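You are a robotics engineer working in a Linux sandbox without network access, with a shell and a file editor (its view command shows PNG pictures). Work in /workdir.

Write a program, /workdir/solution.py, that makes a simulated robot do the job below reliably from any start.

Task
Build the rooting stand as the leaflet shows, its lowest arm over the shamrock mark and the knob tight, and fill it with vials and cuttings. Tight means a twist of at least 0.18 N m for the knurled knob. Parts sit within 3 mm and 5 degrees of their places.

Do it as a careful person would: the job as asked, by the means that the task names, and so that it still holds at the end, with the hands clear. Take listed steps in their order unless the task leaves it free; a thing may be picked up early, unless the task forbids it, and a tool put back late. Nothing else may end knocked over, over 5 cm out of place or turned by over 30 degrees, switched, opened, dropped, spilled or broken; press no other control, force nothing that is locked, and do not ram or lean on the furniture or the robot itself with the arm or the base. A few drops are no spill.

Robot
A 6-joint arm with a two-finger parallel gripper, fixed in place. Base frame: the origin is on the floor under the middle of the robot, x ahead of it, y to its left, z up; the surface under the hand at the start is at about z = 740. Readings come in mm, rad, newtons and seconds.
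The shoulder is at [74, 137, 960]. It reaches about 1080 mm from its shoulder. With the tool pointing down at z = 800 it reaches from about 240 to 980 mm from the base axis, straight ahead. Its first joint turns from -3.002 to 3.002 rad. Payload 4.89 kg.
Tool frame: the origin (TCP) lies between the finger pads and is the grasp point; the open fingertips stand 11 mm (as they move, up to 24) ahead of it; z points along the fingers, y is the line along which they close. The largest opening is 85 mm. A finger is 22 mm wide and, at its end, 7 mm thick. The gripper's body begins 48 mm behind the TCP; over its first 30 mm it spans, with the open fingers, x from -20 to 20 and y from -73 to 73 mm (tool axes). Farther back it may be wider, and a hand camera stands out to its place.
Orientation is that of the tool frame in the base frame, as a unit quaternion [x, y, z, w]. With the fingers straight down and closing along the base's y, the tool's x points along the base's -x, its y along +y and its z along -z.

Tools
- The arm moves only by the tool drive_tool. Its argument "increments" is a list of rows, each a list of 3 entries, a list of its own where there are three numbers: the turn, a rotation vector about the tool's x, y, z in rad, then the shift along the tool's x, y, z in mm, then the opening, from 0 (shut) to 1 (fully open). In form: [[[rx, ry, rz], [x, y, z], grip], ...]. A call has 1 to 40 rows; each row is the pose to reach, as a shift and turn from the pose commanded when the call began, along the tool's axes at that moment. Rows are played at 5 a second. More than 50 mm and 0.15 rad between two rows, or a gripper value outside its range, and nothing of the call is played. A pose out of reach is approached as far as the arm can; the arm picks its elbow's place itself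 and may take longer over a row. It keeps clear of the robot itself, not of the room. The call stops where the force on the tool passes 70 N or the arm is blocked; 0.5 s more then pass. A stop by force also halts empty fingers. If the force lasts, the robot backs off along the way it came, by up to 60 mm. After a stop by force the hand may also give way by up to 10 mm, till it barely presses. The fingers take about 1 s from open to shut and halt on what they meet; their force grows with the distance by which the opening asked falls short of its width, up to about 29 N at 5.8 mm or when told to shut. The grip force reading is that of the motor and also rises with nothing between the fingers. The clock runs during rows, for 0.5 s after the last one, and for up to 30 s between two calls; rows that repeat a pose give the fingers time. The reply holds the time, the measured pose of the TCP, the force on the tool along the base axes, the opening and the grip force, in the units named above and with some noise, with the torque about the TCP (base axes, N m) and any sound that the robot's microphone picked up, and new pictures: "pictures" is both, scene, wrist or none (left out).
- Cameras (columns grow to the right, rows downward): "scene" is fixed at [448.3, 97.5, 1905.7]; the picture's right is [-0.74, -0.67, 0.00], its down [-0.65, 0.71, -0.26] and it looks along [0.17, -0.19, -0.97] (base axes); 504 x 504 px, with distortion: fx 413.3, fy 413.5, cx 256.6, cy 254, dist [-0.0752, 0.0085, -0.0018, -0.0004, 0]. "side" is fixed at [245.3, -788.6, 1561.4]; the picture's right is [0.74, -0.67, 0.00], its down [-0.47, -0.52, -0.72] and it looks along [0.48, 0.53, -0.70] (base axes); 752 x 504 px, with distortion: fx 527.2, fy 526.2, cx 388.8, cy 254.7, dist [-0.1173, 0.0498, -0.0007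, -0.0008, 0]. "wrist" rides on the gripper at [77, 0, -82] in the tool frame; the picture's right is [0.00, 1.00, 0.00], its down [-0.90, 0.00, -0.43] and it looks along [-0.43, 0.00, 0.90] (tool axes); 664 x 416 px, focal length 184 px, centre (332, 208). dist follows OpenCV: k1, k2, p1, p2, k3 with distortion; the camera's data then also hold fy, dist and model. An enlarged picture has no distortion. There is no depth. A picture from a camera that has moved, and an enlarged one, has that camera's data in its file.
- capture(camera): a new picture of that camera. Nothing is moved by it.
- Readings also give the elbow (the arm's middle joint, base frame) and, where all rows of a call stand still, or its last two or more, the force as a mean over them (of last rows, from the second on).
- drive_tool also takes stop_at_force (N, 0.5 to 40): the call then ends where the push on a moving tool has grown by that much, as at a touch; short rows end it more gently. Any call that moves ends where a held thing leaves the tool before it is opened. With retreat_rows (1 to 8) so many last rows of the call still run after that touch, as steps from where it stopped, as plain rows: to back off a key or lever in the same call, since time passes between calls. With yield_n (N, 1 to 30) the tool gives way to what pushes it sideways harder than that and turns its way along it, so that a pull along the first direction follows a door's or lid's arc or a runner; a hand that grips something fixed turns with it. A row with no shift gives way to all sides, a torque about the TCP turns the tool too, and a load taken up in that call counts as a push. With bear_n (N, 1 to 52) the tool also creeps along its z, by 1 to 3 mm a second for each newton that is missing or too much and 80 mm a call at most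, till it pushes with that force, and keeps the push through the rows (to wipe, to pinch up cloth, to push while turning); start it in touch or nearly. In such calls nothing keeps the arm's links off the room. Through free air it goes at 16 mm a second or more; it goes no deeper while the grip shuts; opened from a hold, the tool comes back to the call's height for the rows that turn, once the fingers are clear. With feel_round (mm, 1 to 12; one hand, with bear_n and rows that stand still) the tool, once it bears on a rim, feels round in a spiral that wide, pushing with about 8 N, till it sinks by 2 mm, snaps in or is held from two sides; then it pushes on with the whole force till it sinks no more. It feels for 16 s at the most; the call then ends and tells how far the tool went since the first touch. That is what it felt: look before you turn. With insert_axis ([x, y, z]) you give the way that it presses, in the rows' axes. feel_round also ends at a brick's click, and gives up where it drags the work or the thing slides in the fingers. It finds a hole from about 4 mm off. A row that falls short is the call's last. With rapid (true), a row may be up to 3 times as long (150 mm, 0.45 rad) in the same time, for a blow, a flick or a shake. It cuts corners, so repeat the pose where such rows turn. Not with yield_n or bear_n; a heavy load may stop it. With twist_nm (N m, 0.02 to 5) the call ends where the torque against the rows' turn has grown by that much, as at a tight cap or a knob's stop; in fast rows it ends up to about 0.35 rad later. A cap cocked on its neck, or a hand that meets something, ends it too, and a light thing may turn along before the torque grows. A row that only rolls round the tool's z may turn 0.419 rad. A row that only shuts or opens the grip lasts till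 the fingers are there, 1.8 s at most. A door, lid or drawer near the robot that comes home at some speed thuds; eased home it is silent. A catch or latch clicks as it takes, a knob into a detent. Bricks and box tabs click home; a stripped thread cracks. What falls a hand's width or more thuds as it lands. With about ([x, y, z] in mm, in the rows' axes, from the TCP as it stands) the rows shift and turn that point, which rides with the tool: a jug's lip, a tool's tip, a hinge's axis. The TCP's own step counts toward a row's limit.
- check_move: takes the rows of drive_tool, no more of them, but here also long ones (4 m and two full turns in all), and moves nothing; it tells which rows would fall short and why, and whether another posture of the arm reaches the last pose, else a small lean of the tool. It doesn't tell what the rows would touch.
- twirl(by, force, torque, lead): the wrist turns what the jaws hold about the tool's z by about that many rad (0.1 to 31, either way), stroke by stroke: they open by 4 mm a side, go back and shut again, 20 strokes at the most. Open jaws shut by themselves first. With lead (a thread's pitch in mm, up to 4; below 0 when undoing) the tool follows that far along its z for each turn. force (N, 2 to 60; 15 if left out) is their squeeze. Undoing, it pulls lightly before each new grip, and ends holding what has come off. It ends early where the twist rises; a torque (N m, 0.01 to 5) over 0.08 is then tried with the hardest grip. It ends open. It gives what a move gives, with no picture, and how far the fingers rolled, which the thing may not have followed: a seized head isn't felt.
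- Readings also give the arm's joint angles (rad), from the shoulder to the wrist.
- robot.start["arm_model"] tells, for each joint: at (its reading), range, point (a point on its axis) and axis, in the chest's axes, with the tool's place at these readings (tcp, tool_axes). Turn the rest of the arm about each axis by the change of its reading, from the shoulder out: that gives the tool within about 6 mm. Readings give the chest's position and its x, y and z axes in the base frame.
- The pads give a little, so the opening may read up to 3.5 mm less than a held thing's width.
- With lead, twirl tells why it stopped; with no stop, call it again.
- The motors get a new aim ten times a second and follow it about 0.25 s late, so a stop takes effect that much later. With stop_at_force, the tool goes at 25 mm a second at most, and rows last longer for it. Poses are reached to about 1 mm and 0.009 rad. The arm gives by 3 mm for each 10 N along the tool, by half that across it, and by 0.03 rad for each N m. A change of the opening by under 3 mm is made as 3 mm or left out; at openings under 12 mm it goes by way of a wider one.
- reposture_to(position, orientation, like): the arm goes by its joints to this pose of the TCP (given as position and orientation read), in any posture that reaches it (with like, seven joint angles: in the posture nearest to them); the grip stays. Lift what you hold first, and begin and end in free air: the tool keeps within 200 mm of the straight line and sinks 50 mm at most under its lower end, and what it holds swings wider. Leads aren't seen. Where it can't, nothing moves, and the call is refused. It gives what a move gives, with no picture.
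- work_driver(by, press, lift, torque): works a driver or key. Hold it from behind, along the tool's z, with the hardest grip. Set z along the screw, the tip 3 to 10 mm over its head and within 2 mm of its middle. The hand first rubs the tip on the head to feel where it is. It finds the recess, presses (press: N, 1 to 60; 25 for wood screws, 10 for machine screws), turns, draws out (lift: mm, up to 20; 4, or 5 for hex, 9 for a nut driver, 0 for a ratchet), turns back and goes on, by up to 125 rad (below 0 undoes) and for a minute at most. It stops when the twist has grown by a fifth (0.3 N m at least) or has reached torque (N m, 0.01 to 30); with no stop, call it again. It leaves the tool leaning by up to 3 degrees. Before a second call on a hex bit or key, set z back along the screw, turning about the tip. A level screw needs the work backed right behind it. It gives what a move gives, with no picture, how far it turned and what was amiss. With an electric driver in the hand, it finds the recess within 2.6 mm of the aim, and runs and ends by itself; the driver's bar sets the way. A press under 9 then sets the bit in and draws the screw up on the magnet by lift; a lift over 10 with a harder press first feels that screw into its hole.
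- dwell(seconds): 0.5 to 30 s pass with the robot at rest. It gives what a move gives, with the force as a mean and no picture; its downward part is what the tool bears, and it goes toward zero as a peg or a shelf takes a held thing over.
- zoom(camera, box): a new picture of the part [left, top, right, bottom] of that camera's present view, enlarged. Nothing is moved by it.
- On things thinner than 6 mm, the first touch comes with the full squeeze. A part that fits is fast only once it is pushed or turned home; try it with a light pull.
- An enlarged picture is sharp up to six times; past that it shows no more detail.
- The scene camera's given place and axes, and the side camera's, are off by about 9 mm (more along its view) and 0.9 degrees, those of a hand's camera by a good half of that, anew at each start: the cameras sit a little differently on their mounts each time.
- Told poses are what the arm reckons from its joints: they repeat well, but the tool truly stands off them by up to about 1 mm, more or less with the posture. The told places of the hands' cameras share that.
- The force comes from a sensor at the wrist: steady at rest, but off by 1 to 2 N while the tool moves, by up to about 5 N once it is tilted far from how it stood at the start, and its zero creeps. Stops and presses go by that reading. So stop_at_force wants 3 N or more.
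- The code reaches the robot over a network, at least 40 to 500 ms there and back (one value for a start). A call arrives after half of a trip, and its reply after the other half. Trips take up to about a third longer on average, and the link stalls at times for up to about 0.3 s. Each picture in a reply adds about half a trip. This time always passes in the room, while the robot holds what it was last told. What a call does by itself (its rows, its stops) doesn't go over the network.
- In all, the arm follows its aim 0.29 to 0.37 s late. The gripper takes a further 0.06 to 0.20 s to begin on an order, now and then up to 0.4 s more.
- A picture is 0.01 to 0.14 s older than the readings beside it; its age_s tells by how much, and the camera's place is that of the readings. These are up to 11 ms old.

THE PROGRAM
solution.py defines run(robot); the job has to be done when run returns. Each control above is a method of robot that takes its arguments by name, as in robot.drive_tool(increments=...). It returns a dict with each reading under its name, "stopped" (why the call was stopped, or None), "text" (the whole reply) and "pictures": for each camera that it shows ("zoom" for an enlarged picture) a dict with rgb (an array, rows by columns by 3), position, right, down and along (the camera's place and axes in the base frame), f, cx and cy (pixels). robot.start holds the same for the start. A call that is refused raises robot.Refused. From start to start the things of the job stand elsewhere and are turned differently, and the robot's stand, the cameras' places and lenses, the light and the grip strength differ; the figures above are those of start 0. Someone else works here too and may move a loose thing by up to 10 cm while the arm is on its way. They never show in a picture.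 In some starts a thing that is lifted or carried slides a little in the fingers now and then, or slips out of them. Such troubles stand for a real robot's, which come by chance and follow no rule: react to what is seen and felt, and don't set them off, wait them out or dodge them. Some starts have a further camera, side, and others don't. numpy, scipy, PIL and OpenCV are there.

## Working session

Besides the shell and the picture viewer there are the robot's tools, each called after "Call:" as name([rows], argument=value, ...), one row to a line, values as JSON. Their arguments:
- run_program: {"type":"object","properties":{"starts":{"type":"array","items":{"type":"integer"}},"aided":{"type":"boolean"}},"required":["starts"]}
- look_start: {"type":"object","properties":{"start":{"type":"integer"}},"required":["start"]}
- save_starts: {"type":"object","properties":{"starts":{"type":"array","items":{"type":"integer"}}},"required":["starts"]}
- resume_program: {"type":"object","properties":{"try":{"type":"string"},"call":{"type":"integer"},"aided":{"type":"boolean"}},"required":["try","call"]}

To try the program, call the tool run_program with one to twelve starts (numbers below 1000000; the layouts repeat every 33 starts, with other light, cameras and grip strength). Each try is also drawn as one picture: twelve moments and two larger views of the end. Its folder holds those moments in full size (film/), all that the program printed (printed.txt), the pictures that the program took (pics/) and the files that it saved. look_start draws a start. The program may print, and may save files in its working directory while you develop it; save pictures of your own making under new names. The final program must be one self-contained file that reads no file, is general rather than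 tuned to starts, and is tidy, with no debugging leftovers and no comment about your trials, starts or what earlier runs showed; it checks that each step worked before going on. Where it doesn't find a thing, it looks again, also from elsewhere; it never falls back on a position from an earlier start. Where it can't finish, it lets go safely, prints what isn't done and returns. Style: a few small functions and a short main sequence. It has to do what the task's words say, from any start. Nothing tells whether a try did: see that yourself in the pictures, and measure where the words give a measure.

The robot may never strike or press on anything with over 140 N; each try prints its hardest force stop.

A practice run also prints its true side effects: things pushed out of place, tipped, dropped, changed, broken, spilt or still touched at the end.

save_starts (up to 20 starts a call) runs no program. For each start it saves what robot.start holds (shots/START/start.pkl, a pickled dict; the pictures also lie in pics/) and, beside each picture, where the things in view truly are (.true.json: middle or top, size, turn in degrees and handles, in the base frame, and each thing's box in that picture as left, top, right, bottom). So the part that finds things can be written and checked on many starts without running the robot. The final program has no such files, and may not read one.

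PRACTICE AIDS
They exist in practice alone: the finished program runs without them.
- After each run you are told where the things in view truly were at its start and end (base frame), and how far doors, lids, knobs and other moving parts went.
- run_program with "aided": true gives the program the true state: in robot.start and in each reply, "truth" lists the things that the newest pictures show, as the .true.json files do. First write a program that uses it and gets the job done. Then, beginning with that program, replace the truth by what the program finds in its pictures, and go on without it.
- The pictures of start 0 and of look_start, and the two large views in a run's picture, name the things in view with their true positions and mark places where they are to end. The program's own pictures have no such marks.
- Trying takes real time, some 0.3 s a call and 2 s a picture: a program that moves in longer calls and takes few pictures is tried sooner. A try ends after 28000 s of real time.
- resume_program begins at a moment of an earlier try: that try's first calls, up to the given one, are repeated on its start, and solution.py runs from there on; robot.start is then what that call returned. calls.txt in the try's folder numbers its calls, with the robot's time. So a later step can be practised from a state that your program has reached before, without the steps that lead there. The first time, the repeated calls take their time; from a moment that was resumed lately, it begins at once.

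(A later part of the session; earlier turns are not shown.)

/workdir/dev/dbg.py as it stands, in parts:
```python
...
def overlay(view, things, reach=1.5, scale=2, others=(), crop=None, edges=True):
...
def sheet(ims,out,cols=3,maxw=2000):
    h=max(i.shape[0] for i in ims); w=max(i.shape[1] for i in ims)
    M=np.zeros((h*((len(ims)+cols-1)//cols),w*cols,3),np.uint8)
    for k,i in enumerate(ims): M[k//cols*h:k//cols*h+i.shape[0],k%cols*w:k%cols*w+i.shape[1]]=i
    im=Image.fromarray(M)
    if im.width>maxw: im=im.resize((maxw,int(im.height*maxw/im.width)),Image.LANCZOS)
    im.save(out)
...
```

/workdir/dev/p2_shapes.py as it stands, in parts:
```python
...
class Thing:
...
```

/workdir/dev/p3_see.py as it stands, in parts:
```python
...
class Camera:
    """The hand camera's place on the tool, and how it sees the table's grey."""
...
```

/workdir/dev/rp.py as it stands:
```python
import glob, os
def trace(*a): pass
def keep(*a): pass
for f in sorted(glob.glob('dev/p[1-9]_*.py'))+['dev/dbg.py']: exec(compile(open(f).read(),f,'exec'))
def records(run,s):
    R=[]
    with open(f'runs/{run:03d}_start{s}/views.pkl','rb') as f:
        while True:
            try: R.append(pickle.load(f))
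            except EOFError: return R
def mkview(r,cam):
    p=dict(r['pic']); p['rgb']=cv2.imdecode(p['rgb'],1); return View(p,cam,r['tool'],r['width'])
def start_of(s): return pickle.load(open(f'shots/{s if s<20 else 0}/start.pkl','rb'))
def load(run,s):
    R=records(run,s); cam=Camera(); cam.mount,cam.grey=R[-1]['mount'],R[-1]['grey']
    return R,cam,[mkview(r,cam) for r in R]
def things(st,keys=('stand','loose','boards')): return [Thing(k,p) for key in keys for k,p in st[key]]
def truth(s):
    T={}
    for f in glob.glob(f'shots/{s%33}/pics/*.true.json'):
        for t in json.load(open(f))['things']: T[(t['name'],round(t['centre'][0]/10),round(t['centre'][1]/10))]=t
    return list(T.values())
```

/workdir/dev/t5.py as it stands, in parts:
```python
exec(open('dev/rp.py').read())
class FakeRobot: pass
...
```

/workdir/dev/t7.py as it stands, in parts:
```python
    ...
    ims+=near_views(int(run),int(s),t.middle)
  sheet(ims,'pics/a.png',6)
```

Call:
run_program(starts=[2,7])

```text
start 2: the program ran to its end; ended at 798 s after 299 calls; force stops 0; side effects: none; picture: runs/013_start2/film.png
truly, at the start (base frame, mm): marble foot middle [428.0, 19.0, 838.0], turned 81.0 degrees; foot collar middle [459.0, 218.0, 746.0], turned 21.0 degrees; long sleeve middle [778.0, 168.0, 760.0], turned 93.0 degrees; oak arm middle [547.0, 422.0, 746.0], turned -91.0 degrees; spacer ring middle [694.0, 108.0, 748.0], turned 58.0 degrees; oak arm middle [612.0, 450.0, 746.0], turned -87.0 degrees; spacer ring middle [639.0, 193.0, 748.0], turned 4.0 degrees; oak arm middle [447.0, 370.0, 746.0], turned 113.0 degrees; spacer ring middle [808.0, 444.0, 748.0], turned -91.0 degrees; oak arm middle [723.0, 329.0, 746.0], turned 64.0 degrees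; top washer middle [639.0, 143.0, 744.0], turned 178.0 degrees; blue vial middle [737.0, -438.0, 776.0], turned -9.0 degrees; spider plantlet middle [864.0, -446.0, 753.0], turned 113.0 degrees; blue vial middle [441.0, -396.0, 776.0], turned 66.0 degrees; purple cutting middle [533.0, 70.0, 753.0], turned 41.0 degrees; blue vial middle [734.0, -60.0, 776.0], turned 130.0 degrees
truly, at the end (base frame, mm): marble foot middle [428.0, 19.0, 838.0], turned 82.0 degrees; foot collar middle [428.0, 20.0, 772.0], turned -47.0 degrees; long sleeve middle [428.0, 19.0, 798.0], turned -143.0 degrees; oak arm middle [465.0, 14.0, 824.0], turned -8.0 degrees; spacer ring middle [427.0, 20.0, 894.0], turned 131.0 degrees; oak arm middle [433.0, 56.0, 852.0], turned 81.0 degrees; spacer ring middle [427.0, 19.0, 866.0], turned -118.0 degrees; oak arm middle [422.0, -18.0, 908.0], turned -99.0 degrees; spacer ring middle [427.0, 20.0, 838.0], turned 74.0 degrees; oak arm middle [391.0, 25.0, 880.0], turned 171.0 degrees; top washer middle [428.0, 19.0, 918.0], turned 39.0 degrees; blue vial middle [737.0, -438.0, 776.0], turned -9.0 degrees; spider plantlet middle [864.0, -446.0, 753.0], turned 113.0 degrees; blue vial middle [441.0, -396.0, 776.0], turned 66.0 degrees; purple cutting middle [533.0, 70.0, 753.0], turned 41.0 degrees; blue vial middle [734.0, -60.0, 776.0], turned 130.0 degrees
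5 spacer it is no longer there
10 knob it needs another grip
10 knob it did not go home
10 knob none can be taken
10 knob none can be taken

start 7: the program ran to its end; ended at 833 s after 286 calls; force stops 0; side effects: rs knob is still touched; picture: runs/013_start7/film.png
truly, at the start (base frame, mm): marble foot middle [310.0, 432.0, 838.0], turned -74.0 degrees; foot collar middle [473.0, 651.0, 746.0], turned 151.0 degrees; long sleeve middle [73.0, 591.0, 760.0], turned 179.0 degrees; oak arm middle [40.0, 729.0, 746.0], turned 137.0 degrees; spacer ring middle [528.0, 612.0, 748.0], turned -177.0 degrees; oak arm middle [213.0, 684.0, 746.0], turned -8.0 degrees; spacer ring middle [333.0, 882.0, 748.0], turned 75.0 degrees; oak arm middle [371.0, 786.0, 746.0], turned -61.0 degrees; spacer ring middle [327.0, 650.0, 748.0], turned -101.0 degrees; oak arm middle [189.0, 926.0, 746.0], turned -92.0 degrees; top washer middle [385.0, 570.0, 744.0], turned -106.0 degrees; blue vial middle [481.0, 487.0, 776.0], turned -49.0 degrees; spider plantlet middle [890.0, 257.0, 753.0], turned -126.0 degrees; blue vial middle [473.0, 210.0, 776.0], turned -106.0 degrees; purple cutting middle [484.0, 408.0, 757.0], turned 160.0 degrees; blue vial middle [548.0, 501.0, 776.0], turned 149.0 degrees
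truly, at the end (base frame, mm): marble foot middle [310.0, 433.0, 838.0], turned -74.0 degrees; foot collar middle [310.0, 434.0, 772.0], turned -88.0 degrees; long sleeve middle [311.0, 433.0, 798.0], turned 154.0 degrees; oak arm middle [321.0, 397.0, 852.0], turned -74.0 degrees; spacer ring middle [310.0, 433.0, 894.0], turned -166.0 degrees; oak arm middle [275.0, 422.0, 824.0], turned -164.0 degrees; spacer ring middle [311.0, 433.0, 838.0], turned -97.0 degrees; oak arm middle [346.0, 444.0, 880.0], turned 16.0 degrees; spacer ring middle [311.0, 433.0, 866.0], turned 10.0 degrees; oak arm middle [300.0, 469.0, 908.0], turned 106.0 degrees; top washer middle [311.0, 433.0, 918.0], turned 163.0 degrees; blue vial middle [481.0, 487.0, 776.0], turned -49.0 degrees; spider plantlet middle [890.0, 257.0, 753.0], turned -126.0 degrees; blue vial middle [473.0, 210.0, 776.0], turned -106.0 degrees; purple cutting middle [484.0, 408.0, 757.0], turned 160.0 degrees; blue vial middle [548.0, 501.0, 776.0], turned 149.0 degrees
8 arm the way was blocked
10 knob it did not go home
10 knob none can be taken
10 knob none can be taken
10 knob none can be taken
```

```bash
cd /workdir && grep -v -e "play" -e "view" runs/013_start7/trace.txt | cut -c1-170 | sed -n '3,200p' | grep -v -e "^ *[0-9]* choice" -e STEP | head -75; sed -n '/STEP 10 knob 0/,$p' runs/013_start7/trace.txt | tail -22 | cut -c1-900
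```

```text
 108 hover 0.78 [-1.58, 0.73, -0.02] []
 109 front 0.71 [-1.21, 0.31, 0.04]
 124 stand 0.73 [0.07, 0.15, 0.01] 0.01
 125 load 0.80 [0.46, 0.29, -0.86] [-0.04, 1.4, -0.06]
 138 slid [0.21, 0.48, 1.21] [0.7, -0.5, 1.7]
 141 seated collar 0.84 [0.27, 0.16, 0.6] [0.08, -0.06, -0.06]
 144 hover 0.91 [-1.33, -0.66, 0.01] []
 146 front 0.89 [-1.14, -0.56, -0.02]
 160 stand 0.57 [0.13, -0.33, 0.0] -0.05
 161 load 0.65 [0.71, 0.02, -0.1] [0.06, 0.18, 0.09]
 181 slid [0.18, 0.39, 0.57] [-0.1, -0.6, 1.2]
 184 seated sleeve 0.50 [0.27, 0.05, -0.14] [0.16, -0.22, -0.1]
 189 hover 0.92 [-0.47, -0.23, -0.01] []
 191 front 0.90 [-0.36, -0.05, -0.11]
 209 stand 0.45 [-0.0, 0.32, 0.0] -0.03
 210 load 0.97 [-0.18, 0.5, 0.74] [0.02, -0.34, -0.04]
 222 slid [-0.19, -0.48, -0.8] [-1.2, -0.1, 4.3]
 226 seated arm 0.64 [-0.63, 0.68, -0.19] [0.05, 0.53, -0.28]
 232 hover 0.93 [0.32, 0.81, 0.0] []
 234 front 0.88 [0.23, 0.63, -0.04]
 251 stand 0.59 [-0.16, -0.17, -0.01] 0.79
 252 load 0.67 [-0.07, -0.06, 0.19] [-0.02, 0.5, -0.01]
 274 slid [0.15, 0.55, -0.47] [-0.4, -0.7, 5.7]
 278 seated spacer 0.64 [0.32, 0.24, 0.14] [-0.01, 0.12, 0.11]
 281 hover 0.91 [0.38, -0.63, 0.0] []
 283 front 0.90 [0.29, -0.76, -0.15]
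 299 stand 0.52 [0.2, -0.2, 0.03] 0.42
 300 load 0.41 [-0.13, 0.4, 0.0] [-0.12, -0.39, 0.15]
 310 slid [0.26, 0.27, -0.12] [0.3, 0.6, 1.1]
 314 seated arm 0.68 [-0.08, 0.76, -0.72] [0.03, -0.04, -1.28]
 317 hover 0.83 [-0.32, 0.38, 0.01] []
 319 front 0.83 [-0.25, 0.36, 0.04]
 335 stand 0.64 [-0.56, -0.1, -0.11] 0.21
 336 load 0.66 [0.16, 0.25, 0.26] [0.03, 0.49, 0.03]
 361 slid [0.75, -0.72, 0.04] [0.1, -1.0, 2.6]
 365 seated spacer 0.70 [0.09, 0.71, 0.18] [-0.13, 0.04, -0.08]
 369 hover 0.94 [-0.21, 0.26, 0.04] []
 371 front 0.91 [-0.3, 0.2, -0.01]
 385 stand 0.52 [-0.36, -0.3, -0.06] 0.10
 386 load 0.39 [-0.03, 0.39, 0.13] [-0.16, -0.16, 0.15]
 415 slid [-0.29, -0.92, -0.01] [-1.5, -0.7, 1.7]
 420 seated arm 0.70 [-0.12, -0.36, -0.26] [0.14, -0.15, -1.33]
 422 hover 0.85 [-0.45, -0.03, 0.01] []
 424 front 0.83 [-0.22, 0.15, 0.02]
 438 stand 0.78 [0.43, -0.15, -0.12] 0.07
 439 load 0.70 [0.16, 0.19, 0.35] [0.02, 0.46, 0.03]
 466 slid [0.21, -0.42, -0.28] [-0.2, -0.3, 1.4]
 472 seated spacer 0.61 [-0.17, 0.55, 0.06] [-0.09, -0.05, -0.01]
 476 hover 0.95 [-0.88, 0.5, -0.0] []
 477 front 0.93 [-0.81, 0.48, -0.13]
 496 stand 0.66 [-0.65, 0.73, -0.14] -0.07
 497 load 0.40 [12.79, 0.12, -17.09] [-0.17, 28.71, 0.13]
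 503 SETBACK the way was blocked
 511 stand 0.67 [0.08, -0.2, -0.06] -0.41
 512 load 0.45 [-12.39, -0.08, 17.16] [0.42, -20.05, -0.27]
 553 slid [-0.1, -0.29, -0.32] [-1.0, -3.3, 4.3]
 561 seated arm 0.52 [-0.53, 0.25, -0.26] [-0.03, 0.09, -0.86]
 565 hover 0.66 [-0.23, 0.02, -0.01] []
 567 front 0.63 [-0.12, 0.02, -0.03]
 583 stand 0.61 [-0.1, -0.48, 0.03] 0.08
 584 load 0.83 [0.1, 0.0, 0.45] [-0.0, 0.24, 0.01]
 599 slid [-0.22, 0.03, -0.14] [-0.4, 0.6, 0.9]
 607 seated washer 0.76 [0.38, 0.22, -0.24] [-0.02, -0.05, -0.07]
 611 hover 0.87 [0.1, 0.45, 0.0] []
 613 front 0.72 [0.4, 0.26, -0.0]
 630 stand 0.70 [0.65, 0.02, -0.44] 0.13
 631 load 0.78 [1.19, -0.03, -1.54] [0.01, -0.32, 0.01]
 931 twirl clock: 715.1 | position: [310.5, 432.4, 957.8] | orientation: [0.792, 0.61, -0.005, 0.0] | force: [0.6, 0.3, 0.1] | mean force: [0.23, 0.23, 0.42] | wrist_torq
1133 twirl clock: 782.6 | position: [310.5, 432.7, 955.6] | orientation: [0.787, 0.616, -0.004, -0.004] | force: [0.8, 1.2, 1.2] | mean force: [0.63, 0.83, 0.83] | wrist_
1222 twirl clock: 831.2 | position: [310.5, 432.7, 954.6] | orientation: [-0.427, 0.904, 0.002, -0.007] | force: [0.2, 0.3, 0.0] | mean force: [0.34, 0.38, 0.28] | wrist_
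1226 SETBACK it did not go home
1229 SETBACK none can be taken
1232 SETBACK none can be taken
1235 SETBACK none can be taken
 621   play 10 12 [272.90 603.70 812.70] miss [0.14, 0.03, 0.1] [-0.0, 0.0, -0.0] F [0.1, 0.3, 0.5] T [-0.05 0.00 -0.02] w 31.60 t 630.60  
 625   play 15 [345.90 460.00 1002.80] miss [-1.02, 1.12, -0.28] [-0.13, 0.22, 0.18] F [0.5, 1.1, -0.2] T [-0.17 0.07 -0.01] w 31.60 t 634.80  
 626 view 84
 628   play 6 [274.00 408.00 1002.40] miss [0.73, -0.17, 0.31] [0.22, -0.09, 0.18] F [0.2, 1.0, 0.6] T [-0.15 0.02 -0.01] w 31.60 t 637.50  
 629 view 85
 630 stand 0.70 [0.65, 0.02, -0.44] 0.13
 631 view 86
 631 load 0.78 [1.19, -0.03, -1.54] [0.01, -0.32, 0.01]
 633   play 6 [308.50 435.40 978.20] miss [-0.62, 0.17, 0.41] [-0.13, -0.09, -0.35] F [0.2, 0.1, 0.7] T [-0.03 0.01 0.00] w 31.60 t 641.00  
 635   play 4 [309.60 434.90 965.70] miss [0.42, -0.45, -0.08] [0.08, 0.31, 0.16] F [0.1, 0.5, 0.2] T [-0.07 0.00 0.00] w 31.60 t 642.80  
 642   play 14 4 [309.20 434.60 962.10] miss [0.49, 0.07, -9.48] [0.08, 0.31, 0.16] F [0.7, 0.8, 1.5] T [-0.16 0.06 0.02] w 31.60 t 645.00 stopped in row 7: the force on the tool changed by as much as was asked; the commanded pose now lies on the row's line, as far along as the tool got 
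 931 twirl clock: 715.1 | position: [310.5, 432.4, 957.8] | orientation: [0.792, 0.61, -0.005, 0.0] | force: [0.6, 0.3, 0.1] | mean force: [0.23, 0.23, 0.42] | wrist_torque: [-0.04, 0.07, -0.01] | width: 47.6 | finger_force: 0.0 | joint angles: [0.773, 0.086, 0.0, 1.97, 2.046, 1.567, 2.602] | elbow: [80.9, 30.0, 1383.0] | chest position: [0.1, -0.1, 960.2] | chest axes: [[1.0, 0.0, 0.0], [0.0, 1.0, 0.0], [0.0, 0.0, 1.0]] | fingers rolled: 19.722 | strokes: 7 [1.51, -2.59, 9.69]
1133 twirl clock: 782.6 | position: [310.5, 432.7, 955.6] | orientation: [0.787, 0.616, -0.004, -0.004] | force: [0.8, 1.2, 1.2] | mean force: [0.63, 0.83, 0.83] | wrist_torque: [-0.17, 0.11, 0.01] | width: 47.6 | finger_force: 0.1 | joint angles: [0.77, 0.089, 0.0, 1.974, 2.054, 1.562, 2.583] | elbow: [82.0, 30.9, 1383.0] | chest position: [0.1, -0.1, 960.2] | chest axes: [[1.0, 0.0, 0.0], [0.0, 1.0, 0.0], [0.0, 0.0, 1.0]] | fingers rolled: 15.708 | strokes: 6 [1.51, -2.29, 7.49]
1222 twirl clock: 831.2 | position: [310.5, 432.7, 954.6] | orientation: [-0.427, 0.904, 0.002, -0.007] | force: [0.2, 0.3, 0.0] | mean force: [0.34, 0.38, 0.28] | wrist_torque: [-0.05, 0.02, 0.0] | width: 47.3 | finger_force: 0.0 | joint angles: [0.77, 0.091, 0.0, 1.974, 2.053, 1.562, -0.113] | elbow: [82.8, 32.1, 1382.9] | chest position: [0.1, -0.1, 960.2] | chest axes: [[1.0, 0.0, 0.0], [0.0, 1.0, 0.0], [0.0, 0.0, 1.0]] | fingers rolled: 6.632 | strokes: 5 | stopped: the twist at the wrist rose to the torque asked for [1.51, -2.29, 6.49]
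1226   play 6 15 [310.50 432.80 957.70] miss [-0.33, -0.16, 22.91] [-0.0, -0.0, 0.0] F [1.6, 2.4, -9.6] T [-0.07 0.05 0.01] w 31.60 t 833.00 stopped in row 5: the force on the tool changed by as much as was asked; the commanded pose now lies on the row's line, as far along as the tool got 
1226 SETBACK it did not go home
1226 STEP 10 knob 1
1229 SETBACK none can be taken
1229 STEP 10 knob 2
1232 SETBACK none can be taken
1232 STEP 10 knob 3
1235 SETBACK none can be taken
```

```bash
cd /workdir && sed -n '/STEP 10 knob 0/,$p' runs/013_start2/trace.txt | grep -v -e view -e " play" | sed 's/orientation.*fingers rolled/ ... rolled/' | cut -c1-250; grep -B1 -A12 twirl runs/013_start2/trace.txt | grep -m2 -B0 "stopped in" | cut -c1-200; grep -A8 "STEP 5 spacer 0" runs/013_start2/trace.txt | cut -c1-160; echo; sed -n '/STEP 8 arm 1/,/STEP 9/p' runs/013_start7/trace.txt | sed 's/stopped in row.*/STOP/' | cut -c1-170
```

```text
 471 STEP 10 knob 0
 473 choice knob [418.0, -107.0, 752.0] cost 2.75 grip 0.89 place 0.00 tilt 9 at [-2.0, 0.0, 29.0]
 476 hover 0.84 [0.26, 0.08, 0.01] []
 478 front 0.63 [0.52, -0.13, 0.03]
 488 stand 0.68 [0.23, 0.38, -0.35] 0.12
 489 load 0.34 [7.13, 0.03, 2.05] [-0.13, 50.0, 0.59]
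 489 put down knob [569.82, 279.78, 751.74] 0.06
 509 map [[purple [531.0, 71.0, 758.0] 0.88] [knob [570.0, 280.0, 752.0] 0.85]]
 509 SETBACK it needs another grip
 509 STEP 10 knob 1
 509 choice knob [570.0, 280.0, 752.0] cost 0.82 grip 0.67 place 0.02 tilt 0 at [-0.0, 0.0, 28.0]
 512 hover 0.81 [-0.46, 0.56, 0.0] []
 514 front 0.59 [0.16, 0.42, 0.01]
 532 stand 0.74 [0.16, -0.49, -0.2] -0.20
 532 load 0.48 [0.85, 0.02, -1.63] [-0.0, -0.15, 0.0]
 796 twirl clock: 681.2 | position: [427.3, 19.2, 962.0] |  ... rolled: 16.581 | strokes: 6 [-0.33, 1.2, 13.21]
 999 twirl clock: 747.9 | position: [427.5, 19.6, 959.7] |  ... rolled: 15.708 | strokes: 6 [-0.13, 1.6, 10.91]
1117 twirl clock: 797.0 | position: [427.0, 19.3, 957.4] |  ... rolled: 7.051 | strokes: 5 | stopped: the twist at the wrist rose to the torque asked for [-0.63, 1.3, 8.61]
1119 SETBACK it did not go home
1119 STEP 10 knob 2
1122 SETBACK none can be taken
1122 STEP 10 knob 3
1125 SETBACK none can be taken
 542   play 14 4 [427.40 18.20 963.20] miss [0.09, -0.29, -9.91] [-0.05, 0.0, -0.09] F [-0.2, 0.2, 0.2] T [0.01 -0.10 0.01] w 31.60 t 615.90 stopped in row 7: the force on the tool changed by as much 
--
1119   play 5 15 [427.20 19.40 978.50] miss [-0.2, 0.03, 2.79] [-0.0, -0.0, -0.0] F [-0.5, -0.2, -1.2] T [0.03 -0.07 0.01] w 21.20 t 798.50 stopped in row 5: the held thing left the tool; the commande
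 270 STEP 5 spacer 0
 270 choice spacer [639.0, 194.0, 749.0] cost 1.00 grip 0.88 place 0.07 tilt 45 at [-10.0, 0.0, 28.0]
 273   play 21 [678.20 209.50 879.90] miss [-0.29, -0.8, -0.1] [-0.33, 0.21, 0.23] F [0.8, -0.6, -0.7] T [0.03 0.14 -0.08] w 42.00 t 317.50  
 274 view 50
 274 hover 0.75 [-0.16, 0.14, 0.01] []
 275   play 6 [677.60 210.60 800.40] miss [0.07, 0.37, -0.43] [0.02, -0.27, -0.24] F [1.6, -0.9, -1.5] T [0.02 0.30 -0.13] w 42.00 t 319.60  
 276 view 51
 276 front 0.35 [-0.15, 0.13, 0.02]
 278   play 22 [615.10 70.40 994.90] miss [0.65, 0.38, 0.04] [0.15, -0.14, -0.13] F [-1.6, 3.9, 1.4] T [-0.52 -0.19 -0.21] w 42.00 t 325.00  

 503 STEP 8 arm 1
 508   play 6 [352.10 451.80 976.90] miss [-0.11, -0.19, 6.67] [-0.31, -0.03, -0.19] F [0.6, 0.8, 0.6] T [-0.12 0.07 0.00] w 35.30 t 549.20  
 510   play 7 [265.70 425.70 982.80] miss [-0.33, 0.04, 0.26] [-0.09, -0.07, 0.24] F [0.7, 0.5, 1.1] T [-0.05 0.09 -0.01] w 35.30 t 551.70  
 511 view 73
 511 stand 0.67 [0.08, -0.2, -0.06] -0.41
 512 view 74
 512 load 0.45 [-12.39, -0.08, 17.16] [0.42, -20.05, -0.27]
 514   play 7 [310.00 436.00 980.80] miss [0.56, -0.27, -0.03] [0.06, 0.17, 0.04] F [0.7, 1.4, -0.1] T [-0.17 0.09 -0.06] w 35.30 t 555.30  
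 516   play 4 [309.30 436.60 967.30] miss [-0.36, 0.23, 0.06] [0.06, 0.17, 0.04] F [0.5, 1.3, 0.0] T [-0.16 0.07 -0.04] w 35.30 t 557.10  
 523   play 23 5 [309.50 435.90 938.90] miss [6.08, 0.25, -10.79] [0.06, 0.17, 0.04] F [0.5, 0.9, -0.5] T [-0.17 0.08 -0.08] w 35.30 t 561.30 STOP
 528   play 2 [309.70 435.80 939.40] miss [-0.14, -0.18, 0.49] [-0.19, -0.21, -0.09] F [-0.5, -1.5, -1.4] T [-0.21 0.08 -0.09] w 35.30 t 562.70  
 534   play 9 5 [309.60 435.80 939.10] miss [5.84, -0.07, -11.14] [-0.08, -0.18, 0.11] F [0.4, 1.8, -0.7] T [-0.26 0.08 -0.09] w 35.30 t 564.20 STOP
 539   play 2 [309.30 436.00 939.30] miss [-0.55, 0.24, 0.62] [0.4, 0.38, -0.13] F [2.1, -1.6, -1.9] T [-0.24 0.11 -0.11] w 35.30 t 565.60  
 553   play 9 7 [309.50 436.10 928.70] miss [0.79, 0.02, -2.05] [-0.32, 0.28, 0.12] F [-0.5, -2.0, 4.3] T [-0.22 0.12 -0.10] w 35.30 t 568.30  
 553 slid [-0.1, -0.29, -0.32] [-1.0, -3.3, 4.3]
 560   play 3 [309.50 436.10 928.60] miss [-0.05, -0.0, 0.09] [0.0, -0.0, 0.0] F [1.0, 1.4, 0.5] T [-0.14 0.13 -0.07] w 50.10 t 570.70  
 561   play 7 [303.70 456.20 967.50] miss [-0.47, 0.07, 0.83] [0.22, -0.48, 0.08] F [0.9, 1.3, 0.5] T [-0.13 0.13 -0.10] w 50.10 t 573.10  
 561 view 75
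 561 seated arm 0.52 [-0.53, 0.25, -0.26] [-0.03, 0.09, -0.86]
 561 STEP 9 washer 0
```

View /workdir/runs/013_start7/film.png

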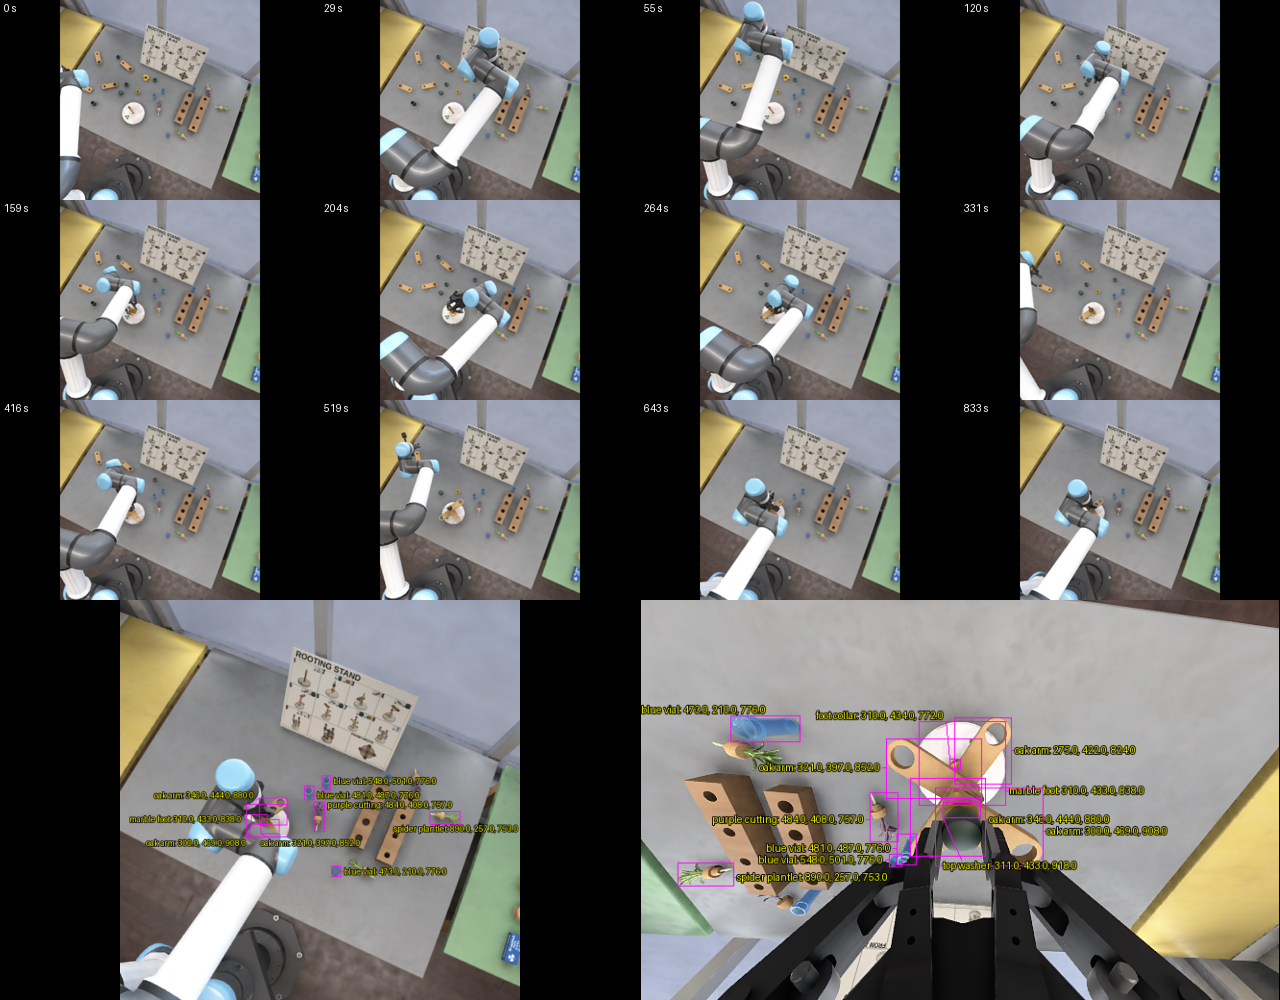

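```bash
cd /workdir && cat > dev/show.py <<'E'
exec(open('dev/rp.py').read())
def show(run,s,n,R=None,reach=1.5):
    R=R or records(run,s); r=R[n]; cam=Camera(); cam.mount,cam.grey=r['mount'],r['grey']; v=mkview(r,cam)
    T=things(r['state'])+([Thing(r['load'][0],r['tool']@r['load'][1])] if r['load'] else [])
    im=overlay(v,[t for t in T if t.kind!='leaflet'],reach,1,T); cv2.putText(im,f'{s}:{n}',(5,20),0,.7,(255,255,0),2); return im
if sys.argv[0].endswith('show.py'):
    ims=[]; C={}
    for a in sys.argv[2:]:
        s,ns=a.split(':'); R=records(int(sys.argv[1]),int(s)); ims+=[show(0,s,int(n),R) for n in ns.split(',')]
    sheet(ims,'pics/a.png',3 if len(ims)!=4 else 2)
E
grep -B1 -e " load 0.[34]" runs/013_start2/trace.txt | grep view | tr '\n' ' '; grep -B9 "SETBACK the way" runs/013_start7/trace.txt | cut -c1-400; python3 dev/show.py 13 2:51,$(grep -B1 -e " load 0.[34]" runs/013_start2/trace.txt | grep view | awk '{print $3}' | tail -2 | paste -sd,) 7:$(grep -B1 -e " load 0.[34]" runs/013_start7/trace.txt | grep view | awk '{print $3}' | head -3 | paste -sd,)
```

```text
 489 view 90  532 view 99  489   play 21 [335.80 630.20 942.30] miss [1.48, 0.08, 1.73] [-0.11, 0.08, 0.1] F [0.1, 1.0, 0.1] T [-0.15 0.04 -0.04] w 35.30 t 536.80  
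 492   play 12 [347.00 464.70 998.10] miss [0.01, 0.07, 0.33] [-0.11, -0.27, 0.25] F [0.8, 2.4, -0.4] T [-0.32 0.11 -0.14] w 35.30 t 540.10  
 493 view 70
 495   play 7 [261.10 437.80 998.40] miss [0.39, 0.08, -0.08] [-0.05, 0.07, -0.09] F [0.9, 2.3, 0.1] T [-0.24 0.12 -0.14] w 35.30 t 543.00  
 496 view 71
 496 stand 0.66 [-0.65, 0.73, -0.14] -0.07
 497 view 72
 497 load 0.40 [12.79, 0.12, -17.09] [-0.17, 28.71, 0.13]
 503   play 8 [309.20 437.50 968.00] miss [-0.2, 0.06, -6.6] [0.34, -0.09, -0.05] F [-4.5, 1.3, 16.8] T [-0.27 0.10 -0.03] w 35.30 t 546.90  
 503 SETBACK the way was blocked
```

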